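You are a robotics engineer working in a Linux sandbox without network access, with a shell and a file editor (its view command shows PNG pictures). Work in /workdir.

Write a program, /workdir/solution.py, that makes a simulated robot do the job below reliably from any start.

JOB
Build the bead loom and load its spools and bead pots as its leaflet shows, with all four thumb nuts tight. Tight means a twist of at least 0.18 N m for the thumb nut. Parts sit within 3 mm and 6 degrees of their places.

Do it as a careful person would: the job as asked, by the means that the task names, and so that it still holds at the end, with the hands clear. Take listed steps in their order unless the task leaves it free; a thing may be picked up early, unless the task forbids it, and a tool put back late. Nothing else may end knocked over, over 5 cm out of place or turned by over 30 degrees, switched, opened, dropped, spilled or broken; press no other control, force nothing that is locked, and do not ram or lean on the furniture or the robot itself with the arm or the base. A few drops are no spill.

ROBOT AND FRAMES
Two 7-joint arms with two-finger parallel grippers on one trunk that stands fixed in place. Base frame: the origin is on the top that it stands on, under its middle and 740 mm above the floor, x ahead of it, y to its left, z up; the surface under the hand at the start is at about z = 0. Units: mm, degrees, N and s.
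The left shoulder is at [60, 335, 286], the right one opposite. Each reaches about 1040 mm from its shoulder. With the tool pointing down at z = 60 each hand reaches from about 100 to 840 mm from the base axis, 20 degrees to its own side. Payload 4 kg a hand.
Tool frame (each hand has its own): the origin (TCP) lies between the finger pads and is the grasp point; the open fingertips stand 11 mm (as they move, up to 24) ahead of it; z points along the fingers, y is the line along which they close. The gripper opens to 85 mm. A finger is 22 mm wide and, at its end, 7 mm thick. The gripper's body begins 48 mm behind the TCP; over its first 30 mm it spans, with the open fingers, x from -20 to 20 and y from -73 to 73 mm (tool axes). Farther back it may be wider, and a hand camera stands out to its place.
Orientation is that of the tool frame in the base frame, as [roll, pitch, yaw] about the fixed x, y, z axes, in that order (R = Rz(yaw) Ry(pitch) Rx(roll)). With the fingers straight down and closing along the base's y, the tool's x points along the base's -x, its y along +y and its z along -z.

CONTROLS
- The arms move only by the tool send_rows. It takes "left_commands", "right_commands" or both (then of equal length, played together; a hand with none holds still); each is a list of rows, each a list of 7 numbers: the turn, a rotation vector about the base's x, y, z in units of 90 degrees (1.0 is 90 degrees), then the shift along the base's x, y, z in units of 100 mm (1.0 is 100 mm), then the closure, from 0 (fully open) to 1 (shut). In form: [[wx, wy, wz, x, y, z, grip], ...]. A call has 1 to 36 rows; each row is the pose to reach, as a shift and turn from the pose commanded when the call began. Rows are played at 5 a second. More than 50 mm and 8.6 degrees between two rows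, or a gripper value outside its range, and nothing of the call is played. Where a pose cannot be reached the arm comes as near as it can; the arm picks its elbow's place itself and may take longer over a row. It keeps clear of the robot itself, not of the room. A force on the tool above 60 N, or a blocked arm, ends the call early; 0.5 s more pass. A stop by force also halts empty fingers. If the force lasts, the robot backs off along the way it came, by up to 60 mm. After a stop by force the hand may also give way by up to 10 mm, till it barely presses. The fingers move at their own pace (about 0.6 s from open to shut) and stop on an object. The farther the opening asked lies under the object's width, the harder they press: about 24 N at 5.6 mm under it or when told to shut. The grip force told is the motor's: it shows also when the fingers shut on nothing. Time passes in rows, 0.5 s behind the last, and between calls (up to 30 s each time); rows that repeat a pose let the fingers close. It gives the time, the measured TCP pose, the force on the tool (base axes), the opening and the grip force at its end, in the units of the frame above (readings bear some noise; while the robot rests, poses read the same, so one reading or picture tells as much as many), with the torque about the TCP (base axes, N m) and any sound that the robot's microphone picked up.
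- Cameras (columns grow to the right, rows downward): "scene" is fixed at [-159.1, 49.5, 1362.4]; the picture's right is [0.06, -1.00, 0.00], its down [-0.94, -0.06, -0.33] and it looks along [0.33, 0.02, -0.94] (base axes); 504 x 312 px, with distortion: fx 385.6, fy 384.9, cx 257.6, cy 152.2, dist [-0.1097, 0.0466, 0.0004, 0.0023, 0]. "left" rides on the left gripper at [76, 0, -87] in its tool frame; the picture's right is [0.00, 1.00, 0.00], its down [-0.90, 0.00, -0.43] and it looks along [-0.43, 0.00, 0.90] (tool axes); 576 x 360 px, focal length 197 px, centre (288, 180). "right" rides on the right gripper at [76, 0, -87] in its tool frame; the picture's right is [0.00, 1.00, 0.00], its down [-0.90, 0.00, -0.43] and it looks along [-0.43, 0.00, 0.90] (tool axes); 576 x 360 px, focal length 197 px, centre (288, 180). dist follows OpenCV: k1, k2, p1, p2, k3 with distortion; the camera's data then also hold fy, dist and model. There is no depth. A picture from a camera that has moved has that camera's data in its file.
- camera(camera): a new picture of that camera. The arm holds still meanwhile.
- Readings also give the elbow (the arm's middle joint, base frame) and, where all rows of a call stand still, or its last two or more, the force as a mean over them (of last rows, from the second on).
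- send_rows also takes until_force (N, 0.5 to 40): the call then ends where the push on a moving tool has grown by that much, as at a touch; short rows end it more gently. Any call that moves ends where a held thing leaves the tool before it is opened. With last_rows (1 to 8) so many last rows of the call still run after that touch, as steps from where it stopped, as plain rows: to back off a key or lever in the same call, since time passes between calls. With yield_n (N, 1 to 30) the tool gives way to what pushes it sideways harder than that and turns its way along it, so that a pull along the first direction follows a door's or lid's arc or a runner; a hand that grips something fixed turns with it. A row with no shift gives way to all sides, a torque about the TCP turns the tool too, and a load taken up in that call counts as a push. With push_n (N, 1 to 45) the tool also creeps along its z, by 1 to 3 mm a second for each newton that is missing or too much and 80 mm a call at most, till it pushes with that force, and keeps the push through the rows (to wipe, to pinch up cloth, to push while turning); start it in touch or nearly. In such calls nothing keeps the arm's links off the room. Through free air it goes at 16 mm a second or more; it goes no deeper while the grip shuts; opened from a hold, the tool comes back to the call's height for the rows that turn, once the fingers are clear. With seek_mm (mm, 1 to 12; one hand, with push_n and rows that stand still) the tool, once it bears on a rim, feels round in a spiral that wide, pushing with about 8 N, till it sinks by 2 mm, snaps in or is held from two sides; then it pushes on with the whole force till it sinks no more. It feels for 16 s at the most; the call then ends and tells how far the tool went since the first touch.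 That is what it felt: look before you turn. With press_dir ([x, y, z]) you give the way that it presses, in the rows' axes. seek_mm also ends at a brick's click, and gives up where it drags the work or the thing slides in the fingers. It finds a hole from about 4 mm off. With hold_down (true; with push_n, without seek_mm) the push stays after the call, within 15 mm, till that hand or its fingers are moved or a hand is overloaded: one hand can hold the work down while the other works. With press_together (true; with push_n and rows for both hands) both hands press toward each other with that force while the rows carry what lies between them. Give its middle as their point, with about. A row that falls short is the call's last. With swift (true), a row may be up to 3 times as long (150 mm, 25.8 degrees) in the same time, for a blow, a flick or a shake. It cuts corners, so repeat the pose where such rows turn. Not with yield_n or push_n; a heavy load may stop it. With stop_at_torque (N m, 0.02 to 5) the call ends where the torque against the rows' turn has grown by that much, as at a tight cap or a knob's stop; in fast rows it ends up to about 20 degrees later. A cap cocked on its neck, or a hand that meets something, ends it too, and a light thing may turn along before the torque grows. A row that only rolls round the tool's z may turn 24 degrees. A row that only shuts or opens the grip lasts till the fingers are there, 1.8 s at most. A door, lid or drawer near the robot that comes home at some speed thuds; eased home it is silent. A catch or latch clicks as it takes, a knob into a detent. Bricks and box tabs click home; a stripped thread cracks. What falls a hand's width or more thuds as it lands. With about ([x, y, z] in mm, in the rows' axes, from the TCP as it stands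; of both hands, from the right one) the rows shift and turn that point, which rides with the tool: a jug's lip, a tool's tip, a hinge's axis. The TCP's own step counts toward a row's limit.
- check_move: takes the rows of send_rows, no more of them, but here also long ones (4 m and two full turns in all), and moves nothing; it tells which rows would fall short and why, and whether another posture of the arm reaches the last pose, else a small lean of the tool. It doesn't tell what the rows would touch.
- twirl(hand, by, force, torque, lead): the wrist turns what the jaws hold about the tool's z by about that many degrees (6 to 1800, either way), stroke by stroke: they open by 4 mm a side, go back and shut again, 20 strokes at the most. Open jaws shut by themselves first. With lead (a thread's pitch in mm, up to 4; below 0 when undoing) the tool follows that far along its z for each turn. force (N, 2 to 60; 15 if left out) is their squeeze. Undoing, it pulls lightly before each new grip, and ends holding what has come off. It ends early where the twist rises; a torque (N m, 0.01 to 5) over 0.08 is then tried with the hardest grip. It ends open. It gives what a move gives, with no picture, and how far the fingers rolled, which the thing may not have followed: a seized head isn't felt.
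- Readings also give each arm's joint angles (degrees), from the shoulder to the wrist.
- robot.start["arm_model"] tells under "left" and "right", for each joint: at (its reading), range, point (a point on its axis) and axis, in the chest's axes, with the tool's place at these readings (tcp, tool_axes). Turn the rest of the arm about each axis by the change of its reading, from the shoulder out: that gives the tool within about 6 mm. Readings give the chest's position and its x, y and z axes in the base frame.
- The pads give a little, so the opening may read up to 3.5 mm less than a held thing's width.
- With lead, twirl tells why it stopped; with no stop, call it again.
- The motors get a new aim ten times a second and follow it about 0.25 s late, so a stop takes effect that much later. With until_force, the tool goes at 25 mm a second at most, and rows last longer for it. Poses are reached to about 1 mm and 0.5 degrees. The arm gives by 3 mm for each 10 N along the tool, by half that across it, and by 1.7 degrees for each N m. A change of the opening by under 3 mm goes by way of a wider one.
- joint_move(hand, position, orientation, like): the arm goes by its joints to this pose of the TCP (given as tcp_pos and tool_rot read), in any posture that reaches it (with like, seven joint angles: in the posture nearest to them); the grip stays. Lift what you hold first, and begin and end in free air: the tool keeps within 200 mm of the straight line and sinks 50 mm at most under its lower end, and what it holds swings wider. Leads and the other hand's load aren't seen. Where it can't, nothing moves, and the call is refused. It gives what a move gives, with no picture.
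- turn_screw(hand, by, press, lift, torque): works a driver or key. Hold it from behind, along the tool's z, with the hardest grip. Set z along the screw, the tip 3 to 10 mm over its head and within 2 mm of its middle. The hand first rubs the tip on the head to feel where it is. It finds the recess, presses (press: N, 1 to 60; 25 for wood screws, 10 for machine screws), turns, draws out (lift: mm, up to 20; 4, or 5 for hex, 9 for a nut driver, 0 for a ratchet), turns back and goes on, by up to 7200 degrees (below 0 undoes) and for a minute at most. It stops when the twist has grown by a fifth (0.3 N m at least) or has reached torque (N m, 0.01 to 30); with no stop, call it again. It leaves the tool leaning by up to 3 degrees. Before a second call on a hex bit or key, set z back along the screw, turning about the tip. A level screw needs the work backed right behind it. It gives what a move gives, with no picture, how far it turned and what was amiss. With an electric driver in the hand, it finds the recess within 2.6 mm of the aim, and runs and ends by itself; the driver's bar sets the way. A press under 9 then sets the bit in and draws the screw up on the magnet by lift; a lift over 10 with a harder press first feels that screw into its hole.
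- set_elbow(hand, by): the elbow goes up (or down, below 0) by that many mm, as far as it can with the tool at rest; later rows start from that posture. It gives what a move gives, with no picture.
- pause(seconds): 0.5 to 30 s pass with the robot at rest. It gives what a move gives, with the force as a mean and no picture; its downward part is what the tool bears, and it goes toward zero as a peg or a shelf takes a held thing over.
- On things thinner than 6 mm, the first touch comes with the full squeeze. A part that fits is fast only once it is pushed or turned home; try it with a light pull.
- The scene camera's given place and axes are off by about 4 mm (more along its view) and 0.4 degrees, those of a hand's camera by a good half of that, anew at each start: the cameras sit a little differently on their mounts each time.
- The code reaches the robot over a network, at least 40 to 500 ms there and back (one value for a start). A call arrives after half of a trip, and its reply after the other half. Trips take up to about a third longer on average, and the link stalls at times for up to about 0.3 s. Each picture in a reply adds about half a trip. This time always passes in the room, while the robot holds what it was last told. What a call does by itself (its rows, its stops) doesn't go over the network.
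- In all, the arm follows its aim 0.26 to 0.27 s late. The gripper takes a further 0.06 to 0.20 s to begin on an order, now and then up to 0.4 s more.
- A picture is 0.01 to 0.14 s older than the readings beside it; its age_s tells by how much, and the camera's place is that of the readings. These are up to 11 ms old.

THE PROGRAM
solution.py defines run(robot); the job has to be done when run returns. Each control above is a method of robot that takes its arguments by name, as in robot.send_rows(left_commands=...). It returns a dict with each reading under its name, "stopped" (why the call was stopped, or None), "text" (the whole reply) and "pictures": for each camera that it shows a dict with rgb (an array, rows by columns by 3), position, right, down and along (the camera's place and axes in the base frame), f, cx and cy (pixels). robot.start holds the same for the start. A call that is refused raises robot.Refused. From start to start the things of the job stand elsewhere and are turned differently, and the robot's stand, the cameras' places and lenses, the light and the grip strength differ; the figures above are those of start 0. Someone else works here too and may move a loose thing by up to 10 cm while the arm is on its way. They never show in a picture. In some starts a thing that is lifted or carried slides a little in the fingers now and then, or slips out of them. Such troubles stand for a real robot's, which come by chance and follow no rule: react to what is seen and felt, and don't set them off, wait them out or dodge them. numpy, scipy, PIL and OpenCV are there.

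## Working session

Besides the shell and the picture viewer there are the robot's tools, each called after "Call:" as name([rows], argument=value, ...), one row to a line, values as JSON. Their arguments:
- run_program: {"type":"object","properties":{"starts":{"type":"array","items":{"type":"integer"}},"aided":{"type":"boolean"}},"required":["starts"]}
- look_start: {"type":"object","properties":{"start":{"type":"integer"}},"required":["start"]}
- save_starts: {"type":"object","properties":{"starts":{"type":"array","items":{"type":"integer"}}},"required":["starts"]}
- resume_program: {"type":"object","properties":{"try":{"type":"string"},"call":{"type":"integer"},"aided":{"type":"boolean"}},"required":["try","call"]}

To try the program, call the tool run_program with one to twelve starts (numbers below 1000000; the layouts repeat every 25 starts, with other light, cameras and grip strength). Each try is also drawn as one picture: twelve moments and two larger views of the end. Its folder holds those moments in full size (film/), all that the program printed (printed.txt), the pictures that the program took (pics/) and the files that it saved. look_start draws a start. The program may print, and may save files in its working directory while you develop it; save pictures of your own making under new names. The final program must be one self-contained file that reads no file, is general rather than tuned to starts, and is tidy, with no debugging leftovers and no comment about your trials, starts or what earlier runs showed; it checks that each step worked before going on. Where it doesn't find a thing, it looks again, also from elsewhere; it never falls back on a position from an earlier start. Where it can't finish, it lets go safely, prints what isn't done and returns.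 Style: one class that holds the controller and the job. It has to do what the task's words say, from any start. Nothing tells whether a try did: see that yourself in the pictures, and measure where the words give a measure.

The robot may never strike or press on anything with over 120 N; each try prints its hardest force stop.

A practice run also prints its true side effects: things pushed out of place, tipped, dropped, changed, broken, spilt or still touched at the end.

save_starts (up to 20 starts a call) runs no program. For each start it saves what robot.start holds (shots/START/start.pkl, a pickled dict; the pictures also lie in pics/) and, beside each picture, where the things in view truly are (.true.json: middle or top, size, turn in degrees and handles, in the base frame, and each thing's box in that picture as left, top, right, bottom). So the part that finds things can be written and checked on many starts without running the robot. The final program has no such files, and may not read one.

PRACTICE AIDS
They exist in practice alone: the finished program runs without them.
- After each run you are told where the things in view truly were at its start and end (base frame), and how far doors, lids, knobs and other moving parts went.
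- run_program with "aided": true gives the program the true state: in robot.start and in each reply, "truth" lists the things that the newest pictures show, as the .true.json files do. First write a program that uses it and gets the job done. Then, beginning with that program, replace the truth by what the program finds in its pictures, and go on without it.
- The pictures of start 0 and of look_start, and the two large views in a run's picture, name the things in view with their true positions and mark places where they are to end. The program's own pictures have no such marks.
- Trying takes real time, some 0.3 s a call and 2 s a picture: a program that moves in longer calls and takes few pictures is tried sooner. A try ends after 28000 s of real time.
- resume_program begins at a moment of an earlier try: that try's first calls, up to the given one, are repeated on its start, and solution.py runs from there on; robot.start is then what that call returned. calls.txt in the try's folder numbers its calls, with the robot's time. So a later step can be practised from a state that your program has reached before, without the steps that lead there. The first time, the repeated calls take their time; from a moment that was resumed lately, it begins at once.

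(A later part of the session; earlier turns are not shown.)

View /workdir/v/a.png

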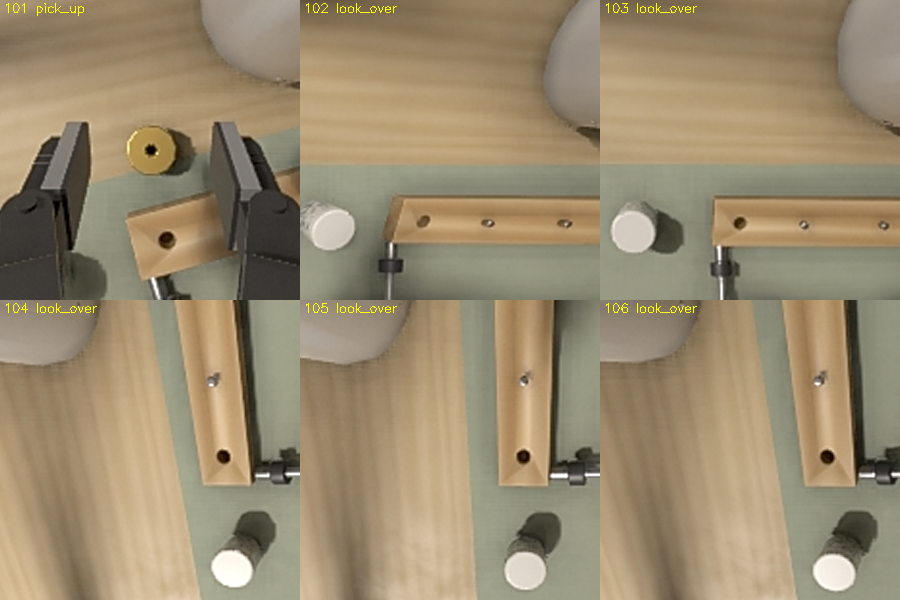

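```bash
cd /workdir; wc -l src/*.py solution.py; cat dev/build.sh; cat dev/job_tail.py; cat dev/opt.json; ls tries 2>/dev/null | tail -5; ls
```

```text
   154 src/a_geom.py
   129 src/b_parts.py
   146 src/c_arm.py
    98 src/d_view.py
   163 src/e_fit.py
   237 src/f_find.py
   119 src/g_grip.py
   327 src/m_class.py
   155 src/n_search.py
   201 src/p_plan.py
   364 src/r_job.py
  2227 solution.py
  4320 total
#!/bin/bash
# usage: build.sh tail.py
cat /workdir/src/[a-y]_*.py "$1" > /workdir/solution.py
python3 -m py_compile /workdir/solution.py && wc -l /workdir/solution.py


def run(robot):
    import pickle, time, traceback, resource, json, os
    np.set_printoptions(precision=1, suppress=True, linewidth=200)
    log, lines, t0 = [], [], time.time(); OPT = json.load(open('/workdir/dev/opt.json')); VERBOSE = OPT.get('verbose'); drops = list(OPT.get('drop', [])); globals().update(OPT.get('set', {}))
    R = lambda v, n=1: np.round(np.asarray(v, float), n).tolist()
    def say(*a):
        lines.append(f"{b.reply['clock']:.0f} " + ' '.join(str(x) for x in a)); open('trace.txt', 'a').write(lines[-1] + '\n')
    def desc(t): return f"{t.kind}{R(middle_of(t),0)}t{tilt_from(SHAPES[t.kind].rests[0], t.pose):.0f}"
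    def state():
        return dict(clock=b.reply['clock'], corner=b.corner, leaflets=b.leaflets, clutter=b.clutter, arm_model=start['arm_model'], turned=b.turned, tight=b.tight, reply={k: v for k, v in b.reply.items() if k not in ('pictures', 'truth')},
                    things=[dict(vars(t), place=[p is t.place for p in PLACES].index(True) if t.place else None) for t in b.things], failures=[(a.hand, t) for a, t in b.failures],
                    arms={h: {k: getattr(a, k) for k in ('mount', 'tint', 'calibrated', 'parked', 'closure', 'aim')} for h, a in b.arms.items()})
    class B(LoomBuilder):
        def snap(self, arm):
            o = self.robot.camera(camera=arm.hand); p = dict(o['pictures'][arm.hand]); view = self.make_view(arm, p)
            p['rgb'] = cv2.imencode('.png', p['rgb'])[1]
            pickle.dump(dict(hand=arm.hand, pic=p, why=traceback.extract_stack()[-2].name, clock=self.reply['clock'], mount=arm.mount, tint=arm.tint, corner=self.corner, arm_model=start['arm_model'],
                            last={k: v for k, v in self.reply.items() if k not in ('pictures', 'truth', 'text')}, truth=o.get('truth'),
                            things=[dict(kind=t.kind, pose=t.pose, seated=bool(t.place), held=t is arm.held, grip=getattr(t, 'grip', None)) for t in self.things]), open('views.pkl', 'ab'))
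            log.append(0); view.n = len(log) - 1
            if arm.held and o.get('truth'):
                m = middle_of(thing(arm.held.kind, view.tool @ arm.held.grip)); d = min((np.array(t['centre']) - m for t in o['truth']), key=norm)
                if 2.5 < norm(d) < 30: say('  TRUE SLIDE', view.n, R(d))
            return view
        def find_room(self): return True if saved else super().find_room()
        def find_kit(self):
            if saved: return True
            r = super().find_kit(); say('kit', r, self.corner, len(self.views), dict(self.lacking()), [a.hand for a in self.ready_arms()], f'cpu {time.process_time():.0f} wall {time.time()-t0:.0f}'); return r
        def plan(self, places):
            pickle.dump(state(), open('states.pkl', 'ab'))
            t = time.process_time(); p = super().plan(places); tl = lambda T: np.degrees(np.arccos(min(1, -T[2, 2])))
            say('PLAN', places[0].kind + ' NONE' if p is None else f"{desc(p.item)} {p.take.arm.hand} c{p.cost:.0f}=g{p.grip.cost}+{p.take.cost:.0f}+{p.put.cost:.0f} t{tl(p.take.tool):.0f}/{tl(p.put.tool):.0f} gap{p.take.gap:.0f} {'seat' + str(R(p.target.place.seat[:2,3],0)) if p.target.place else 'STAGE'}", f'{time.process_time()-t:.0f}s w{time.time()-t0:.0f}'); return p
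        def slide(self, arm, target, step=25.0, **g):
            r = super().slide(arm, target, step, **g); who = [f.name for f in traceback.extract_stack()[-4:-1] if f.name not in ('creep', 'slide')][-1]; miss = (self.tool(arm) - target)[:3, 3]
            if not r and not (who == 'insert' and 1 < miss[2] < 4.2 and 'changed' in (self.reply['stopped'] or '')): say('  slide', who, (self.reply['stopped'] or '').split(': ', 1)[-1][:30], 'miss', R(miss), 'F', self.reply[arm.hand + '_wrist_force'], 'gap', self.gap(arm))
            return r
        def travel(self, arm, joints, target=None):
            r = super().travel(arm, joints, target)
            if not r: say('  TRAVEL FAILED', arm.hand, R(self.joints(arm), 0), R(joints, 0), (self.reply['stopped'] or '')[:80], 'way', self.find_way(arm, joints) is not None)
            return r
        def can_slide(self, arm, target):
            r = super().can_slide(arm, target)
            if not r: say('  CANNOT SLIDE', self.robot.check_move(**self.rows_to(arm, target, 25))['text'][:200])
            return r
        def pick_up(self, item, grip, way):
            r = super().pick_up(item, grip, way)
            if not r: say('  PICK FAILED')
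            elif item.kind.split()[-1] in drops:
                drops.remove(item.kind.split()[-1]); say('  TEST DROP'); self.set_gap(way.arm, min(self.gap(way.arm) + 14, 85)); self.set_gap(way.arm, 0); return self.still_holds(way.arm)
            return r
        def still_holds(self, arm):
            if arm.held and self.gap(arm) < 2: say('  DROPPED', arm.held.kind, 'at', R(self.tool(arm)[:3, 3], 0), 'had gap', arm.held.width, 'in', traceback.extract_stack()[-2].name)
            return super().still_holds(arm)
        def sight_base(self, views, search=True):
            p = self.base.pose; r = super().sight_base(views, search)
            if (search and not r) or norm((self.base.pose - p)[:3, 3]) > 1.2: say('  base', r, R((self.base.pose - p)[:2, 3]), R(turn_between(p, self.base.pose)[2], 2))
            return r
        def search(self, cells, *a, **k):
            before = {id(t): (t, desc(t), middle_of(t)) for t in self.things}; n = len(log); r = super().search(cells, *a, **k); after = {id(t): (t, desc(t)) for t in self.things}
            say('  SEARCH', R(cells.mean(0)[:2], 0) if len(cells) else None, len(cells), f'views {n}-{len(log)-1}', 'gone', [d for i, (t, d, _) in before.items() if i not in after], 'new', [d + f' {t.score:.2f}' for i, (t, d) in after.items() if i not in before],
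                'moved', [before[i][1] + '>' + d for i, (t, d) in after.items() if i in before and norm(before[i][2] - middle_of(t)) > 1.5 and not t.place and t is not self.base]); return r
        def plan_ahead(self):
            p = super().plan_ahead()
            if p: pickle.dump(state(), open('states.pkl', 'ab')); say('PLAN AHEAD', desc(p.item), p.take.arm.hand, R(p.cost), p.grip.cost)
            return p
        def plan_push(self, item):
            w = super().plan_push(item); say('  PUSH', desc(item), w and (w.arm.hand, R(w.cost), R(w.shift, 0))); return w
        def way_out(self, item):
            s = super().way_out(item)
            if s.any(): say('  WAY OUT', desc(item), R(s, 0))
            return s
        def insert(self, arm, place, seat):
            r = super().insert(arm, place, seat)
            if not r: say('  INSERT FAILED')
            return r
        def spin_wrist(self, arm, angle):
            h = arm.hand; c, g, f = self.reply['clock'], self.gap(arm), self.reply[h + '_grasp_force']; r = super().spin_wrist(arm, angle)
            if not r or VERBOSE or (angle > 0 and (self.rolls % 6 == 0 or abs(self.reply[h + '_wrist_torque'][2]) > 0.04)): say('  spin', h, R(angle, 0), r, f"{self.reply['clock'] - c:.1f}s", (self.reply['stopped'] or '')[:90], R(self.tool(arm)[:3, 3]), R(self.joints(arm), 0), 'F', self.reply[h + '_wrist_force'], 'T', self.reply[h + '_wrist_torque'][2], 'gap', g, self.gap(arm), 'grip', f, self.reply[h + '_grasp_force'])
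            self.rolls += angle > 0
            return r
        def tighten(self, nut):
            pickle.dump(state(), open('states.pkl', 'ab')); self.rolls = 0
            n = nut.place.number
            if OPT.get('skip_nuts'): self.tight.add(n); return
            super().tighten(nut); say('  tight' if n in self.tight else '  NOT TIGHT', self.turned[n])
        def inspect(self, places):
            if OPT.get('skip_nuts') and places[0].kind == 'nut': return True
            n = len(log); r = super().inspect(places); say('  INSPECT' if r else '  INSPECT FAILED', places[0].kind, f'views {n}-{len(log)-1}'); return r
    plain_judged = judged
    def traced(item, views, *a, **k):
        r = plain_judged(item, views, *a, **k); who = traceback.extract_stack()[-2].name
        if who in ('pick_up', 'seat_part', 'inspect') or (who == 'sight_base' and r.score < 0.4 and r.seen > 150):
            d = middle_of(r) - middle_of(item)
            if r.score < 0.5 or norm(d) > 1.3 or who != 'pick_up': say('  seen', who, getattr(views[0], 'n', None), f'{r.score:.2f}={r.support:.2f}x{r.colour:.2f} n{r.seen}', R(d if who == 'inspect' else d[:2]), R(turn_between(item.pose, r.pose)[2]))
        return r
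    globals()['judged'] = traced
    saved, start = None, robot.start
    if start['clock'] > 1:
        f, states = open(open('/workdir/dev/resume.txt').read().strip() + '/states.pkl', 'rb'), []
        while f.peek(): states.append(pickle.load(f))
        saved = min(states, key=lambda s: abs(s['clock'] - start['clock'])); start = {**saved['reply'], **start, 'arm_model': saved['arm_model']}
    class Spy:
        def __getattr__(s, name): return start if name == 'start' else getattr(robot, name)
        def twirl(s, **k):
            o = robot.twirl(**k); h = k['hand']; say('  twirl', k['by'], o['fingers rolled'], o['strokes'], (o['stopped'] or '')[:40], 'to', o[h + '_tcp_pos'], R(o[h + '_joint angles'], 0), 'from q7', R(b.reply[h + '_joint angles'][6], 0)); return o
        def joint_move(s, **k):
            try: return robot.joint_move(**k)
            except robot.Refused as e: say('  REFUSED', str(e)[:300], R(k['position'], 0), R(k['like'], 0)); raise
        def send_rows(s, **k):
            o = robot.send_rows(**k)
            if 'seek_mm' in k: say('  SEEK', (o['stopped'] or '')[:100], [l[-30:] for l in o['text'].split('\n') if 'first touch' in l])
            return o
    b = B(Spy())
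    if saved:
        b.corner, b.leaflets, b.clutter = saved['corner'], saved['leaflets'], saved['clutter']
        b.things = [SimpleNamespace(**dict(t, place=None if t['place'] is None else PLACES[t['place']])) for t in saved['things']]; b.base = b.things[0]
        for h, a in b.arms.items(): vars(a).update(saved['arms'][h])
        b.turned, b.tight = (saved['turned'], saved['tight']) if 'tight' in saved else (Counter({t.place.number: t.turned for t in b.things if t.kind == 'nut' and t.place}), {t.place.number for t in b.things if t.kind == 'nut' and t.place and t.tight})
        say('resumed', saved['clock'])
    try:
        if 'steps' in OPT: globals()['STEPS_DONE'] = STEPS[:OPT['steps']]; b.do_step = lambda step, f=b.do_step: any(step is s for s in STEPS_DONE) and f(step)
        if OPT.get('go_on'): b.do_step = lambda step, f=b.do_step: f(step) or say('STEP FAILED', step[0].kind) or not any(a.held for a in b.arms.values())
        left = b.build()
        b.finish()
        print('LEFT', left); say('LEFT', left)
    except Exception:
        print(traceback.format_exc()[-900:]); say(traceback.format_exc())
    pickle.dump(state(), open('states.pkl', 'ab'))
    print(f'cpu {time.process_time():.0f} wall {time.time()-t0:.0f} rss {resource.getrusage(0).ru_maxrss//1024}', dict(Counter(w for l in lines for w in ('TRAVEL FAILED', 'PICK FAILED', 'INSERT FAILED', 'SEARCH', 'STAGE', 'SEEK', 'TRUE SLIDE', 'DROPPED', 'CANNOT') if w in l)))
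{"skip_nuts":1,"go_on":1,"drop":["cheek","roller","comb","nut","pot","pin","spool"],"set":{"TIME_LIMIT":2900}}
__pycache__
data
dev
pics
runs
shots
solution.py
src
start0
v
```

```bash
cd /workdir; cat src/a_geom.py src/b_parts.py
```

```text
"""Builds the bead loom and loads its bead pots and spools as its leaflet shows.

Units are mm, degrees and N. A pose is a 4 x 4 matrix in the robot's base frame.
"""
from collections import Counter
from functools import cache
from itertools import islice, product
from types import SimpleNamespace

import cv2
import numpy as np
from scipy import ndimage
from scipy.sparse.csgraph import dijkstra
from scipy.spatial import KDTree
from scipy.spatial.transform import Rotation

# ---------------------------------------------------------------- geometry


def pose(shift=(0, 0, 0), turn=(0, 0, 0)):
    """The pose with this position and this rotation vector."""
    m = np.eye(4)
    m[:3, :3] = Rotation.from_rotvec(turn, degrees=True).as_matrix()
    m[:3, 3] = shift
    return m


def spin(yaw):
    return pose(turn=(0, 0, yaw))


def pitch(angle):
    return pose(turn=(0, angle, 0))


def raised(m, height):
    """A pose, or each of many, moved straight up."""
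    m = m.copy()
    m[..., 2, 3] += height
    return m


def inverse(m):
    return np.linalg.inv(m)


def carry(m, points):
    """Points taken out of the frame m (or out of each of many)."""
    return np.asarray(points, float) @ np.swapaxes(m[..., :3, :3], -1, -2) + m[..., None, :3, 3]


def turn_between(a, b):
    """The rotation vector, in base axes, that turns the pose a into b."""
    return Rotation.from_matrix(b[..., :3, :3] @ np.swapaxes(a[..., :3, :3], -1, -2)).as_rotvec(degrees=True)


def norm(v):
    return np.linalg.norm(v, axis=-1)


def grid(*axes):
    return np.stack(np.meshgrid(*axes, indexing='ij'), -1).reshape(-1, len(axes)).astype(float)


def span(low, high, step):
    """Evenly spread values from low to high, at most step apart."""
    return np.linspace(low, high, int(np.ceil((high - low) / step)) + 1)


def box(low, high, stuff):
    low, high = np.array(low, float), np.array(high, float)
    return SimpleNamespace(round=False, centre=(low + high) / 2, half=(high - low) / 2, stuff=stuff)


def rod(radius, z0, z1, stuff, x=0, y=0):
    """A cylinder along z."""
    return SimpleNamespace(round=True, centre=np.array([x, y, (z0 + z1) / 2]),
                           half=np.array([radius, radius, (z1 - z0) / 2]), stuff=stuff)


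def inside(solids, points):
    found = np.zeros(len(points), bool)
    for s in solids:
        d = np.abs(points - s.centre)
        if s.round:
            found |= (norm(d[:, :2]) < s.half[0]) & (d[:, 2] < s.half[2])
        else:
            found |= (d < s.half).all(1)
    return found


def ray_entry(s, eye, rays, shrink=0.0):
    """Where each ray eye + t * ray enters the solid, as t; infinite where it misses."""
    origin, half = eye - s.centre, s.half - shrink
    rays = np.where(np.abs(rays) < 1e-9, 1e-9, rays)
    a, b = (-half - origin) / rays, (half - origin) / rays
    near, far = np.minimum(a, b), np.maximum(a, b)
    if s.round:
        square = (rays[:, :2] ** 2).sum(1)
        middle = -(rays[:, :2] @ origin[:2]) / square
        chord = np.sqrt(np.maximum(middle ** 2 - (origin[:2] @ origin[:2] - half[0] ** 2) / square, 0))
        enter, leave = np.maximum(middle - chord, near[:, 2]), np.minimum(middle + chord, far[:, 2])
    else:
        enter, leave = near.max(1), far.min(1)
    return np.where((enter < leave) & (enter > 0), enter, np.inf)


def skin(s, step):
    """Points all over a solid's surface."""
    z = span(-s.half[2], s.half[2], step)
    if not s.round:
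        points = grid(span(-s.half[0], s.half[0], step), span(-s.half[1], s.half[1], step), z)
        return s.centre + points[(np.abs(points) > s.half - 1e-6).any(1)]
    rings = [(s.half[0], h) for h in z] + [(r, h) for r in span(0, s.half[0], step)[:-1] for h in z[[0, -1]]]
    return s.centre + np.vstack([circle(r, max(int(2 * np.pi * r / step), 8))[0] + (0, 0, h) for r, h in rings])


def prism(profile, half, step):
    """Points all over a body with this outline in y and z, from -half to half in x."""
    profile = np.array(profile, np.float32)
    rim = np.vstack([np.linspace(a, b, int(norm(b - a) / step) + 1, endpoint=False)
                     for a, b in zip(profile, np.roll(profile, -1, 0))])
    face = grid(*(span(low, high, step) for low, high in zip(profile.min(0), profile.max(0))))
    face = face[[cv2.pointPolygonTest(profile, point, False) > 0 for point in face]]
    return np.vstack([np.insert(rim, 0, x, 1) for x in span(-half, half, step)] + [np.insert(face, 0, x, 1) for x in (-half, half)])


def circle(radius, count):
    """Points round the z axis, with their tangents and outward directions."""
    angle = (np.arange(count) + 0.5) * 2 * np.pi / count
    out = np.c_[np.cos(angle), np.sin(angle), np.zeros(count)]
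    return radius * out, np.cross((0, 0, 1), out), out


def sharp_edges(solids, step):
    """Points on the outer edges of a body made of solids, with their tangents."""
    found = []
    for s in solids:
        if s.round:
            points, along, out = circle(s.half[0], max(int(2 * np.pi * s.half[0] / step), 8))
            found += [(s.centre + points + (0, 0, z), along, out, np.cross(out, along))
                      for z in (-s.half[2], s.half[2])]
            continue
        for axis in range(3):
            along, u, v = np.roll(np.eye(3), -axis, 0)
            count = max(int(2 * s.half[axis] / step), 2)
            line = s.centre + np.outer((np.arange(count) + 0.5) / count * 2 - 1, along * s.half)
            found += [(line + (i * u + j * v) * s.half, *np.tile([[along], [u], [v]], (1, count, 1)))
                      for i in (-1, 1) for j in (-1, 1)]
    points, along, u, v = (np.vstack(column) for column in zip(*found))
    filled = sum(inside(solids, points + 0.3 * (i * u + j * v)).astype(int) for i in (-1, 1) for j in (-1, 1))
    return points[filled % 2 == 1], along[filled % 2 == 1]


# ---------------------------------------------------------------- the kit


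def shape(solids, holes=(), grips=(), lifts=(), rests=((0, 0, 0),), leans=(), tips=(), flips=(),
          upended=0.0, step=3.0, round_about_z=False):
    """The model of a part.

    holes: (x, y, z, radius) of each hole's mouth.
    grips: (point, closing axis, width, how far the fingertips go past the point).
    lifts: more such grips, good only for taking it out of a tight place.
    rests: the turns in which it can lie; the first one is upright.
    leans: the turns in which it may lean on something.
    tips: the turns from which it falls into the nearest rest when it is let go.
    flips: the poses, other than turns about z of a round part, in which it looks the same.
    upended: what to add to its score when it is fitted upside down, for a fair comparison with the upright fit.
    """
    points, along = sharp_edges([s for s in solids if s.stuff != 'coil'], step)
    for x, y, z, radius in holes:
        rim, tangent, _ = circle(radius, max(int(2 * np.pi * radius / step), 10))
        points, along = np.vstack([points, rim + (x, y, z)]), np.vstack([along, tangent])
    cloud = np.vstack([skin(s, 1.4 * step) for s in solids])
    middle = (cloud.min(0) + cloud.max(0)) / 2
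    core = grid(*(span(low + 1, high - 1, step) for low, high in zip(cloud.min(0), cloud.max(0))))

    def laid(turns):
        poses = [pose(turn=turn) @ pose(-middle) for turn in turns]
        return [raised(m, -carry(m, cloud)[:, 2].min()) for m in poses]

    return SimpleNamespace(solids=solids, holes=holes, grips=grips, lifts=lifts, edge_points=points, edge_along=along,
                           cloud=cloud, core=core[inside(solids, core)], middle=middle,
                           radius=norm(cloud - middle).max(), step=step, rests=laid(rests), leans=laid(leans), tips=laid(tips),
                           flips=[np.eye(4), *flips], upended=upended, round=round_about_z)


def pot(colour):
    return shape([rod(13, 0, 25, colour), rod(14, 25, 31, colour)],
                 grips=[((0, 0, 26), Y, 28, 12)], lifts=[((0, 0, 15.5), Z, 31, 6)],
                 rests=[(0, 0, 0), (0, 88, 0), (0, 180, 0)], upended=-0.04, round_about_z=True)


def spool(colour):
    return shape([rod(13.5, 0, 2, 'white'), rod(12, 2, 34, colour), rod(13.5, 34, 36, 'white')],
                 holes=[(0, 0, 0, 3.5), (0, 0, 36, 3.5)],
                 grips=[((0, 0, 32), Y, 26.5, 16)], lifts=[((0, 0, 18), Z, 36, 6)],
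                 rests=[(0, 0, 0), (0, 90, 0)], flips=[pose((0, 0, 36), (0, 180, 0))], round_about_z=True)


X, Y, Z = np.eye(3)
STUDS = [(u, v) for u in (78, -78) for v in (26, -54)]
SHAPES = {
    'base': shape([box((-145, -70, 0), (145, 70, 18), 'wood')]
                  + [rod(3, 18, 94, 'steel', u, v) for u, v in STUDS]
                  + [rod(3, 18, 30, 'wood', u / 78 * 102, v) for u, v in STUDS],
                  holes=[(u, -26, 18, 14.5) for u in (-40, 0, 40)] + [(u, 50, 18, 4.1) for u in (-28, 28)], step=4.5),
    'rack': shape([box((-140, -16, 0), (140, 16, 14), 'wood')]
                  + [rod(2.3, 14, 20, 'steel', u, 0) for u in (-81, -27, 27, 81)],
                  holes=[(u, 0, 14, 4.1) for u in (-122, 122)], flips=[spin(180)], step=4.5),
    'cheek': shape([box((-35.5, -8, 0), (-13.5, 8, 52), 'walnut'), box((-13.5, -8, 0), (15, 8, 35), 'walnut'),
                    box((15, -8, 0), (24, 8, 23), 'walnut'), box((24, -8, 0), (35.5, 8, 35), 'walnut')],
                   holes=[(-24.5, 0, 52, 3.45), (-0.5, 0, 35, 3.45)],
                   grips=[((-24.5, 0, 36), Y, 16, 16), ((-24.5, 0, 44), Y, 16, 6), ((-4, 0, 26), Y, 16, 12)],
                   lifts=[((0, 0, 24), X, 71, 6), ((-24.5, 0, 46), X, 22, 6), ((29.5, 0, 28), Y, 16, 8)],
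                   rests=[(0, 0, 0), (90, 0, 0), (-90, 0, 0), (0, -90, 0), (0, 90, 0), (0, 160.9, 0)]),
    'roller': shape([rod(10, -30.5, 30.5, 'wood'), rod(4, -52, 52, 'steel'),
                     rod(12.3, 52, 62.5, 'black'), rod(12.3, -62.5, -52, 'black')],
                    grips=[((0, 0, z), Y, 20, 6) for z in (0, -16, 16)], lifts=[((0, 0, z), Y, 23.5, 6) for z in (-57, 57)],
                    rests=[(0, 90, 0)], flips=[pitch(180)], round_about_z=True),
    'comb': shape([box((-10, -52, 0), (10, 52, 12), 'wood'), box((-3.5, -26, 12), (3.5, 26, 19), 'coil')],
                  holes=[(0, y, z, 3.5) for y in (-40, 40) for z in (0, 12)],
                  grips=[((0, y, 6), X, 20, 3.5) for y in (0, -18, 18)] + [((0, y, 9), X, 20, 3) for y in (0, -18, 18)],
                  lifts=[((0, y, 16.5), X, 7.2, 2.4) for y in (0, -14, 14)]
                  + [((0, 0, 9.5), Z, 19, 6), ((-0.25, 0, 6.25), pitch(-133)[:3, 0], 23, 6)],
                  rests=[(0, 0, 0), (0, 90, 0), (0, 133, 0)], tips=[(0, 42, 0), (0, 108, 0)], flips=[spin(180)]),
    'nut': shape([rod(9, 0, 6, 'brass'), rod(12.9, 6, 16, 'brass')], holes=[(0, 0, 0, 3), (0, 0, 16, 3)],
                 grips=[((0, 0, z), Y, 25.7, depth) for z, depth in ((11, 4.5), (8.5, 3), (13, 3))], lifts=[((0, 0, 8), Z, 16, 6)],
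                 rests=[(0, 0, 0), (0, 57, 0), (0, 90, 0), (0, 180, 0)], leans=[(0, 28, 0), (0, 140, 0)],
                 upended=0.11, step=2.5, round_about_z=True),
    'pin': shape([rod(3.4, 0, 13, 'steel'), rod(8, 13, 23, 'black'), rod(3, 23, 62, 'steel')],
                 grips=[((0, 0, 44), Y, 6, 13), ((0, 0, 21.5), Y, 16, 4)], lifts=[((0, 0, 18), Y, 16, 4), ((0, 0, 31), Z, 62, 3)],
                 rests=[(0, 0, 0), (0, 97, 0)], leans=[(0, 72, 0), (0, 45, 0)], step=2.0, round_about_z=True),
    'leaflet': shape([box((6, -210, -2), (303, 210, 0), 'white')], step=9.0),
    'red pot': pot('red'), 'white pot': pot('white'), 'teal pot': pot('teal'),
    'blue spool': spool('blue'), 'yellow spool': spool('yellow'),
}

# Each stuff's brightness, red less green and green less blue (logarithms, from the green mat's), and their spread.
COLOURS = {
    'mat': ((-0.2, 0, 0), (0.7, 0.03, 0.04)),
    'grey mat': ((0, 0.06, -0.04), (0.7, 0.03, 0.05)),
    'wood': ((-0.1, 0.23, 0.18), (0.6, 0.045, 0.07)),
    'walnut': ((-0.8, 0.44, 0.21), (0.6, 0.075, 0.11)),
    'brass': ((-0.45, 0.23, 0.54), (0.7, 0.05, 0.12)),
    'steel': ((-0.3, 0.11, 0.02), (0.6, 0.09, 0.15)),
    'coil': ((-0.3, 0.14, 0), (0.4, 0.05, 0.08)),
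    'black': ((-1.15, 0.08, -0.04), (0.4, 0.06, 0.11)),
    'white': ((0.3, 0.065, -0.095), (0.4, 0.02, 0.03)),
    'yellow': ((-0.3, 0.28, 0.78), (0.5, 0.04, 0.2)),
    'red': ((-0.7, 1.0, 0), (0.5, 0.3, 0.07)),
    'teal': ((-0.55, -0.7, -0.12), (0.45, 0.25, 0.06)),
    'blue': ((-0.8, -0.3, -0.5), (0.55, 0.12, 0.12)),
}

# The leaflet's steps: the part, its seat on the loom's base, and how far it slides down into it.
STEPS = [
    [('cheek', pose((u / 78 * 102.5, v, 18), (0, 0, 0 if u > 0 else 180)), 76) for u, v in STUDS],
    [('roller', pose((u, -14, 45), (90, 0, 0)), 12) for u in (122, -122)],
    [('comb', pose((u, -14, 70)), 24) for u in (78, -78)],
    [('nut', pose((u, v, 82)), 5.6) for u, v in STUDS],
    [(name, pose((u, -26, 5.5)), 12.5) for name, u in (('red pot', -40), ('white pot', 0), ('teal pot', 40))],
    [('pin', pose((u, 50, 5)), 13) for u in (-28, 28)],
    [(name, pose((u, 50, 28)), 39) for name, u in (('blue spool', -28), ('yellow spool', 28))],
]
STEPS = [[SimpleNamespace(kind=kind, seat=seat, depth=depth, number=number)
          for number, (kind, seat, depth) in enumerate(step)] for step in STEPS]
PLACES = [place for step in STEPS for place in step]
KIT = Counter(place.kind for place in PLACES)
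THREAD = 6.4    # a nut slides down its stud to this height above its seat; the rest takes turning
RUN_DOWN = 1980     # degrees by which a nut can be turned briskly, of about 2160
STROKE = 70     # degrees a time, for the rest
LIGHT_GRIP = 22     # the gap to ask for on a nut that is being spun
TWIST = 0.25    # N m, well over the 0.18 that count as tight
TIME_LIMIT = 5400   # s, about twice what the job takes

# The room, from the far left corner of the green mat.
MAT = (330, 605)
WALLS = (230, 39)
LEAFLETS = [pose((5, y, 0), (0, -60, 0)) for y in (-306, -903)]     # roughly
NEIGHBOUR = -640    # the things of another job lie to the right of this
```

```bash
cd /workdir; cat src/c_arm.py src/d_view.py src/e_fit.py
```

```text
# ---------------------------------------------------------------- the robot's body

DOWN = pitch(180)
MOUNT = np.array([[0, -0.9027, -0.4303, 75.67], [1, 0, 0, 0], [0, -0.4303, 0.9027, -87], [0, 0, 0, 1]])
WRIST = 310             # from the TCP back to the wrist's middle
COLUMN = 47             # the radius of an arm's column
ELBOW = 76              # the radius of an elbow
TRAVEL = 130            # the hand's lowest point crosses the table at this height
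ALL_JOINTS, BUT_SWIVEL = [0, 1, 2, 3, 4, 5, 6], [0, 1, 3, 4, 5, 6]
PARKED = (0, -25, 0, 60, 0, 60)
HIGH_POSTURES = [(15, 95, 70), (-5, 95, 55), (-20, 120, 80)]     # shoulder, elbow and wrist, for getting round things


def fingertip(gap):
    """How far the fingertips stand ahead of the TCP."""
    return np.sqrt(57.5 ** 2 - (gap / 2 - 5.7) ** 2) - 33


def hand_boxes(shut, wide):
    """The hand as boxes (low corner, high corner) in the tool's frame, for y >= 0, as its gap goes
    from shut to wide: first the fingers and the palm, then what is mounted on the wrist."""
    y, out, tip, back = shut / 2, wide / 2, fingertip(shut), fingertip(wide)
    return np.array([[(-11.5, y, back - 38), (11.5, out + 7.5, tip)],
                     [(-11, y, back - 40), (11, out + 13.5, tip - 6)],
                     [(-17, y, back - 52), (17, out + 34, tip - 35)],
                     [(-20, 4 + shut / 5, -95), (20, 63 + 0.16 * wide, tip - 50)],
                     [(-20, 0, -100), (20, 40, -48)],
                     [(-59, 0, -125), (-28, 23, -78)],
                     [(36, 0, -123), (100, 25, -77)],
                     [(30, 0, -183), (88, 49, -140)]])


@cache
def hand_points(shut, wide):
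    """Points all over the hand as its gap goes from shut to wide."""
    y, out, tip, back = shut / 2, wide / 2, fingertip(shut), fingertip(wide)
    knuckle = min(61 + 0.17 * wide, 68)
    finger = [(y, tip), (y + 7.5, tip), (out + 7.5, back), (out + 7.5, back - 6), (out + 13.5, back - 6),
              (out + 13.5, back - 38), (y, back - 38)]
    link = [(y, tip - 38), (y + 13.5, tip - 36), (out + 29, back - 43), (out + 31, back - 48), (knuckle, -57 - 0.27 * shut),
            (knuckle, -70 - 0.27 * wide), (41, -100), (0, -100), (0, -48)]
    palm = [(y + 1, tip - 42), (out + 15, back - 42), (41, -75), (41, -130), (0, -130), (0, -48)]
    half = np.vstack([prism(finger, 11.3, 4), prism(link, 15, 7), prism(palm, 20, 8)])
    mounted = [skin(box(low * (1, 0, 1) - high * Y, high, 'black'), 9) for low, high in hand_boxes(shut, wide)[5:]]
    return np.vstack([half, half * (1, -1, 1), skin(rod(39, -135, -92, 'black'), 9), *mounted])


def corners(boxes):
    """The corners of hand boxes and of their mirror images."""
    picks = grid((0, 1), (0, 1), (0, 1))
    points = (boxes[:, :1] + picks * (boxes[:, 1:] - boxes[:, :1])).reshape(-1, 3)
    return np.vstack([points, points * (1, -1, 1)])


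def box_distance(boxes, points):
    """Signed distance of points in the tool's frame from the nearest hand box."""
    x, y, z = (points[..., k].astype(np.float32) for k in range(3))
    y = np.abs(y)
    least = np.full(x.shape, np.inf, np.float32)
    for low, high in boxes.astype(np.float32):
        dx, dz = np.maximum(low[0] - x, x - high[0]), np.maximum(low[2] - z, z - high[2])
        dy = np.maximum(low[1] - y, y - high[1]) if low[1] > 0 else y - high[1]
        outer = np.sqrt(np.maximum(dx, 0) ** 2 + np.maximum(dy, 0) ** 2 + np.maximum(dz, 0) ** 2)
        least = np.minimum(least, outer + np.minimum(np.maximum(np.maximum(dx, dy), dz), 0))
    return least


def balls(points, radius):
    """Rows of x, y, z and radius."""
    points = np.asarray(points, float)
    return np.concatenate([points, np.full(points.shape[:-1] + (1,), float(radius))], -1)


def forward(arm, joints):
    """For rows of joint angles: the tool's poses, and each joint's point and axis."""
    joints = np.atleast_2d(joints)
    turn, shift = np.tile(np.eye(3), (len(joints), 1, 1)), np.tile(arm.chest, (len(joints), 1))
    points, axes = [], []
    for j, (axis, point) in enumerate(zip(arm.axis, arm.point)):
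        cross = np.cross(np.eye(3), axis)
        angle = np.radians(joints[:, j] - arm.at[j])[:, None, None]
        points.append(turn @ point + shift)
        axes.append(turn @ axis)
        turn = turn @ (np.eye(3) + np.sin(angle) * cross + (1 - np.cos(angle)) * cross @ cross)
        shift = points[-1] - turn @ point
    tools = np.tile(np.eye(4), (len(joints), 1, 1))
    tools[:, :3, :3], tools[:, :3, 3] = turn @ arm.tool_axes.T, turn @ arm.tcp + shift
    return tools, np.stack(points, 1), np.stack(axes, 1)


def approach(arm, joints, tools, free, rounds):
    """The joint angles, brought toward the tool poses with the least change of the free joints;
    and whether each pose is reached inside the joints' ranges."""
    joints = np.array(np.broadcast_to(joints, (len(tools), 7)), float)
    low, high = arm.range[:, 0] + (2, 2, 2, 23, 2, 2, 8), arm.range[:, 1] - (2, 2, 2, 2, 2, 2, 8)
    for _ in range(rounds):
        now, points, axes = forward(arm, joints)
        miss = np.c_[tools[:, :3, 3] - now[:, :3, 3], 300 * np.radians(turn_between(now, tools))]
        moves = np.concatenate([np.cross(axes, now[:, None, :3, 3] - points), 300 * axes], 2)[:, free]
        change = np.degrees(moves @ np.linalg.solve(moves.transpose(0, 2, 1) @ moves + 25 * np.eye(6), miss[..., None]))
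        joints[:, free] += change[..., 0] / np.maximum(np.abs(change).max(1) / 25, 1)
        joints[:, :6] = np.clip(joints[:, :6], low[:6], high[:6])
    return joints, (norm(miss) < 0.5) & (joints[:, 6] > low[6]) & (joints[:, 6] < high[6])


def solve_joints(arm, tools, swivel=0.0):
    """Elbow-up joint angles for the tool poses, with the third joint at swivel; and whether each pose is reached."""
    wrist = tools[:, :3, 3] - WRIST * tools[:, :3, 2] - arm.chest - arm.point[0]
    joints = np.tile([0.0, 30, 0, 100, 0, 60, 0], (len(tools), 1))
    joints[:, 2] = swivel
    joints[:, 0] = np.degrees(np.arctan2(wrist[:, 1], wrist[:, 0])) * np.sign(arm.axis[0, 2])
    now, _, axes = forward(arm, joints)
    across = np.cross(now[:, :3, 0], tools[:, :3, 0]) + np.cross(now[:, :3, 1], tools[:, :3, 1])
    aligned = (now[:, :3, :2] * tools[:, :3, :2]).sum((1, 2))
    joints[:, 6] = np.degrees(np.arctan2((across * axes[:, 6]).sum(1), aligned))
    joints = approach(arm, joints, tools, BUT_SWIVEL, 14)[0]
    joints[:, 6] = (joints[:, 6] + 180) % 360 - 180
    return approach(arm, joints, tools, BUT_SWIVEL, 1)


def follow(arm, joints, path):
    """Where the arm's own choice of posture takes the joints along a path of tool poses; and whether it gets there."""
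    for tools in path:
        joints = approach(arm, joints, tools, ALL_JOINTS, 1)[0]
    return approach(arm, joints, path[-1], ALL_JOINTS, 3)


def arm_balls(arm, joints):
    """Balls that cover the arm from its shoulder to the gripper's body, for rows of joint angles."""
    tools, points, _ = forward(arm, joints)
    flange = tools[:, :3, 3] - 130 * tools[:, :3, 2]
    links = [(points[:, 1], points[:, 3], 54, 9), (points[:, 3], points[:, 5], 48, 7), (points[:, 5], flange, 42, 7)]
    return np.concatenate([balls(np.linspace(a, b, count + 1, axis=1)[:, 1:], radius)
                           for a, b, radius, count in links] + [balls(points[:, 3:4], ELBOW)], 1)


def stand_balls(arms):
    """Balls that cover the arms' columns and the mast between them."""
    found = [balls(grid([0], [0], range(0, 1000, 25)), 20), balls(grid([0], [0], (10, 40)), 52),
             balls(grid(range(-90, 31, 20), (-12, 12), (85, 110)), 28)]
    for arm in arms:
        x, y, _ = arm.chest + arm.point[0]
        found += [balls(grid([x], [y], range(0, 160, 20)), COLUMN), balls(grid([x], [y], range(180, 310, 25)), COLUMN + 5)]
    return np.vstack(found)


# ---------------------------------------------------------------- pictures

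FOCAL = 196.6
SIZE = np.array([576, 360])


def project(camera, points):
    """Pixels and depths of points in a hand camera."""
    local = (points - camera[:3, 3]) @ camera[:3, :3]
    return FOCAL * local[..., :2] / np.maximum(local[..., 2:], 1e-3) + (SIZE - 1) / 2, local[..., 2]


def pixel_rays(camera, pixels):
    """The rays through pixels, scaled to unit depth."""
    return np.c_[(pixels - (SIZE - 1) / 2) / FOCAL, np.ones(len(pixels))] @ camera[:3, :3].T


def hand_screen(mount, gap, margin):
    """For each pixel, the depth at which the camera's own hand hides the view."""
    rays = pixel_rays(mount, grid(np.arange(0.5, SIZE[1], 2), np.arange(0.5, SIZE[0], 2))[:, ::-1])
    depth = np.full(len(rays), 1e4)
    for low, high in [*hand_boxes(gap, gap)[:5], ((-20, 0, -100), (20, 80 * gap / 85, -30))]:
        for side in (1, -1):
            solid = box(low, high, 'black')
            solid.centre[1] *= side
            depth = np.minimum(depth, ray_entry(solid, mount[:3, 3], rays))
    depth = cv2.resize(depth.reshape(SIZE[::-1] // 2).astype(np.float32), SIZE, interpolation=cv2.INTER_NEAREST)
    return cv2.erode(depth, np.ones((2 * margin + 1, 2 * margin + 1)))


def screened(screen, camera, occluders):
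    """The screen with these balls painted in."""
    screen = screen.copy()
    pixels, depth = project(camera, occluders[:, :3])
    for (u, v), d, radius in zip(pixels, depth, occluders[:, 3]):
        if d > radius and abs(u) < 2000 and abs(v) < 2000:
            disc = cv2.circle(np.full_like(screen, 1e4), (int(u), int(v)), int(FOCAL * radius / d), float(d), -1)
            np.minimum(screen, disc, out=screen)
    return screen


def sample(image, pixels, nearest=False):
    """The image's values at any array of pixels."""
    flat = pixels.reshape(-1, 2).astype(np.float32)
    count = len(flat)
    flat = np.resize(flat, (count // 256 + 1, 256, 2))
    values = cv2.remap(image, flat, None, cv2.INTER_NEAREST if nearest else cv2.INTER_LINEAR)
    return values.reshape((-1,) + image.shape[2:])[:count].reshape(pixels.shape[:-1] + image.shape[2:])


def sharpened(rgb):
    """The picture, sharpened till its edges are about as steep as a good camera's."""
    def steepness(image):
        slope = np.hypot(*np.gradient(image.mean(2)))
        return np.sort(slope, None)[-3000:].mean()

    rgb = rgb.astype(np.float32)
    detail, soft = rgb - cv2.GaussianBlur(rgb, (0, 0), 1.0), steepness(cv2.GaussianBlur(rgb, (0, 0), 1.5))
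    amounts = [0, 1, 2, 3.5]
    amount = np.interp(2.3 * soft, [steepness(rgb + k * detail) for k in amounts], amounts)
    return np.maximum(rgb + np.float32(amount) * detail, 0)


def light_at(view, pixels):
    """The logarithm of the picture's values, in which a shadow changes no colour."""
    return np.log(sample(view.rgb, pixels) + 10)


def sighted(view, points):
    """Pixels and depths of points, and which of them are in the picture and clear of the robot."""
    pixels, depth = project(view.camera, points)
    framed = (np.abs(pixels - (SIZE - 1) / 2) < SIZE / 2 - 4).all(-1) & (depth > 30)
    return pixels, depth, framed & (depth < sample(view.screen, pixels, nearest=True))


def find_mat(views):
    """The green mat's far left corner: the mat is cooler in colour than the wood all round it."""
    step, band = 2, 5
    xs, ys = np.arange(0, 760, step), np.arange(-400, 1100, step)
    points = grid(xs, ys, [0]).reshape(len(xs), len(ys), 3)
    contrast, weight = np.zeros((2, 2, len(xs), len(ys)), np.float32)
    for view in views:
        pixels, depth, clear = sighted(view, points)
        warmth = light_at(view, pixels) @ (1, 0, -1)
        for axis in (0, 1):
            smooth = ndimage.uniform_filter1d(warmth, band, axis)
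            good = ndimage.minimum_filter1d(clear & (depth < 750), 2 * band + 1, axis) * (300 / np.maximum(depth, 200)) ** 2
            contrast[axis] += good * np.clip(np.roll(smooth, -3, axis) - np.roll(smooth, 3, axis), -0.5, 0.5)
            weight[axis] += good
    rise = contrast / (weight + 0.05)
    deep, wide = (int(length / step) for length in MAT)
    across = ndimage.uniform_filter1d(rise[0], wide, 1, mode='constant', origin=(wide - 1) // 2) * wide
    along = ndimage.uniform_filter1d(rise[1], deep, 0, mode='constant', origin=(deep - 1) // 2) * deep
    score = (across - np.roll(across, deep, 0) + 2 * along - np.roll(along, wide, 1)) * (ys > 360) * (xs > MAT[0])[:, None]
    i, j = np.unravel_index(score.argmax(), score.shape)
    return np.array([xs[i], ys[j]], float) if min(across[i, j], along[i, j]) > 10 else None


# ---------------------------------------------------------------- fitting models to pictures

LYING = np.array([4, 4, 1e-3, 1e-3, 1e-3, 8])       # how far a fit may shift and turn a thing, along x, y and z
LEVEL = np.array([4, 4, 4, 1e-3, 1e-3, 8])
LOOSE = np.array([4, 4, 4, 10, 10, 10])


def thing(kind, where):
    return SimpleNamespace(kind=kind, pose=where, place=None, moves=0, misses=0)


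def middle_of(item):
    return carry(item.pose, [SHAPES[item.kind].middle])[0]


def cloud_of(item):
    return carry(item.pose, SHAPES[item.kind].cloud)


def variants(kind, where):
    """All poses in which a thing looks as it does in this one; a round thing's in steps, from one with y level."""
    model, turns = SHAPES[kind], [np.eye(4)]
    if model.round:
        level = np.degrees(np.arctan2(where[2, 1], where[2, 0])) if abs(where[2, 2]) < 0.999 else 0
        turns = [spin(level + angle) for angle in range(0, 360, 15)]
    return np.array([where @ turn @ flip for turn in turns for flip in model.flips])


def depth_of(item, eye, rays, shrink=0.0):
    """Where rays from the eye enter each of the thing's solids."""
    turn = item.pose[:3, :3]
    return np.array([ray_entry(s, (eye - item.pose[:3, 3]) @ turn, rays @ turn, shrink) for s in SHAPES[item.kind].solids])


def hidden_by(items, eye, points, shrink):
    hidden, rays = np.zeros(len(points), bool), points - eye
    for item in items:
        offset = middle_of(item) - eye
        near = norm(np.cross(rays, offset)) < SHAPES[item.kind].radius * norm(rays)
        if near.any():
            hidden[near] |= depth_of(item, eye, rays[near], shrink).min(0) < 1
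    return hidden


def outline(item, eye):
    """Points on the thing's edges and on its round parts' sides as seen from the eye, with their tangents."""
    model = SHAPES[item.kind]
    points, along = [model.edge_points], [model.edge_along]
    local = (eye - item.pose[:3, 3]) @ item.pose[:3, :3]
    for s in model.solids:
        offset = (local - s.centre)[:2]
        if s.round and norm(offset) > s.half[0]:
            angle, z = grid(np.arctan2(*offset[::-1]) + np.arccos(s.half[0] / norm(offset)) * np.array([-1, 1]),
                            span(1 - s.half[2], s.half[2] - 1, model.step) if s.half[2] > 2 else []).T
            points.append(s.centre + np.c_[s.half[0] * np.cos(angle), s.half[0] * np.sin(angle), z])
            along.append(np.tile(Z, (len(z), 1)))
    points, along = carry(item.pose, np.vstack(points)), np.vstack(along) @ item.pose[:3, :3].T
    shown = ~hidden_by([item], eye, points, 0.15)
    return points[shown], along[shown]


def match_edges(item, view, others, reach):
    """Looks across the thing's outline for the picture's edges, up to reach pixels away."""
    eye = view.camera[:3, 3]
    points, along = outline(item, eye)
    pixels, depth, clear = sighted(view, points)
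    tangent = project(view.camera, points + 0.1 * along)[0] - pixels
    scale = norm(tangent) / 0.1
    clear &= scale * depth > 0.3 * FOCAL
    clear[clear] = ~hidden_by(others, eye, points[clear], -1.0)
    if clear.sum() < 4:
        return None
    points, pixels, depth, tangent = points[clear], pixels[clear], depth[clear], tangent[clear] / scale[clear, None] * 10
    normal = tangent[:, ::-1] * (1, -1)
    steps = np.arange(-reach - 1, reach + 1.1, 0.5)
    across = pixels[:, None] + steps[:, None] * normal[:, None]
    profile = sum(sample(view.rgb, across + k * tangent[:, None]) for k in (-1, 0, 1)) / 3
    slope = norm((profile[:, 2:] - profile[:, :-2]) / (profile.mean(1, keepdims=True) + 10))
    steps, before, here, after = steps[2:-2], slope[:, :-2], slope[:, 1:-1], slope[:, 2:]
    appeal = ((here > before) & (here >= after)) * here / (here + 0.15) * np.exp(-(steps / reach) ** 2)
    best = np.arange(len(points)), appeal.argmax(1)
    a, b, c = before[best], here[best], after[best]
    offset = steps[best[1]] + np.clip(0.25 * (a - c) / np.minimum(a - 2 * b + c, -1e-6), -0.5, 0.5)
    strength = np.clip((b - 0.03) / 0.12, 0, 1) * (appeal[best] > 0)
    pull = np.c_[FOCAL * normal, -((pixels - (SIZE - 1) / 2) * normal).sum(1)] / depth[:, None] @ view.camera[:3, :3].T
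    return SimpleNamespace(view=view, points=points, pull=pull, offset=offset, strength=strength)


def best_views(item, views, count):
    """The views that show most of the thing from nearest."""
    cloud = SHAPES[item.kind].cloud
    cloud = carry(item.pose, cloud[::len(cloud) // 40 + 1])
    worth = [np.mean(sighted(view, cloud)[2] / norm(cloud - view.camera[:3, 3])) for view in views]
    return [views[i] for i in np.argsort(worth)[::-1][:count] if worth[i] > max(worth) / 4]


def lever(matches, frame):
    """How each edge's offset changes as the points shift and turn about a frame's axes."""
    turning = np.radians(np.cross(matches.points - frame[:3, 3], matches.pull))
    return np.c_[matches.pull @ frame[:3, :3], turning @ frame[:3, :3]]


def robust_step(levers, offsets, strengths, spread, strayed, reach):
    """The step that best brings edges onto their matches, held back by the spread expected of the whole fit."""
    step = np.zeros(len(spread))
    for width in (0.6 * reach, 0.4 * reach, 0.25 * reach):
        weight = strengths / (1 + ((offsets - levers @ step) / width) ** 2) ** 2
        normal = levers.T * weight @ levers + np.diag(2 / spread ** 2)
        step = np.linalg.solve(normal, levers.T @ (weight * offsets) - 2 * strayed / spread ** 2)
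    return step


def fit(item, views, others=(), spread=LYING, reaches=(4, 3, 2, 1.5, 1.5)):
    """The thing, moved till its outline lies on the pictures' edges.
    Its support is the share of the outline that then does."""
    item, strayed = thing(item.kind, item.pose), np.zeros(6)
    item.support = item.seen = 0.0
    for reach in reaches:
        found = [m for m in (match_edges(item, view, others, reach) for view in views) if m]
        if not found:
            break
        frame = pose(middle_of(item))
        levers = np.vstack([lever(m, frame) for m in found])
        offsets, strengths = np.hstack([m.offset for m in found]), np.hstack([m.strength for m in found])
        step = robust_step(levers, offsets, strengths, spread, strayed, reach)
        strayed += step
        item.pose = frame @ pose(step[:3], step[3:]) @ inverse(frame) @ item.pose
        item.support = np.mean(strengths * np.exp(-((offsets - levers @ step) / 0.8) ** 2))
        item.seen = len(offsets)
    return item


def fit_mounts(items, views, others=(), reaches=(6, 4, 3, 2, 1.5, 1.5)):
    """Finds how the cameras really sit on the hands, together with the poses of things that lie on the table."""
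    arms = list({view.arm.hand: view.arm for view in views}.values())
    spread = np.r_[np.tile([2.5, 2.5, 5, 0.25, 0.25, 0.25], len(arms)), np.tile(LYING, len(items))]
    for reach in reaches:
        frames = [pose(middle_of(item)) for item in items]
        levers, offsets, strengths = [], [], []
        for i, item in enumerate(items):
            for m in (match_edges(item, view, [o for o in others if o is not item], reach)
                      for view in best_views(item, views, len(views))):
                if m:
                    rows = np.zeros((len(m.offset), len(arms) + len(items), 6))
                    rows[:, [arm is m.view.arm for arm in arms].index(True)] = -lever(m, m.view.camera)
                    rows[:, len(arms) + i] = lever(m, frames[i])
                    levers.append(rows.reshape(len(rows), -1))
                    offsets.append(m.offset)
                    strengths.append(m.strength / 4)
        strayed = np.zeros((len(arms) + len(items), 6))
        for k, arm in enumerate(arms):
            error = inverse(MOUNT) @ arm.mount
            strayed[k] = np.r_[error[:3, 3], turn_between(np.eye(4), error)]
        steps = robust_step(np.vstack(levers), np.hstack(offsets), np.hstack(strengths), spread, strayed.ravel(), reach)
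        steps = [pose(step[:3], step[3:]) for step in steps.reshape(-1, 6)]
        for arm, step in zip(arms, steps):
            arm.mount = arm.mount @ step
        for item, frame, step in zip(items, frames, steps[len(arms):]):
            item.pose = frame @ step @ inverse(frame) @ item.pose
        for view in views:
            view.camera = view.tool @ view.arm.mount
```

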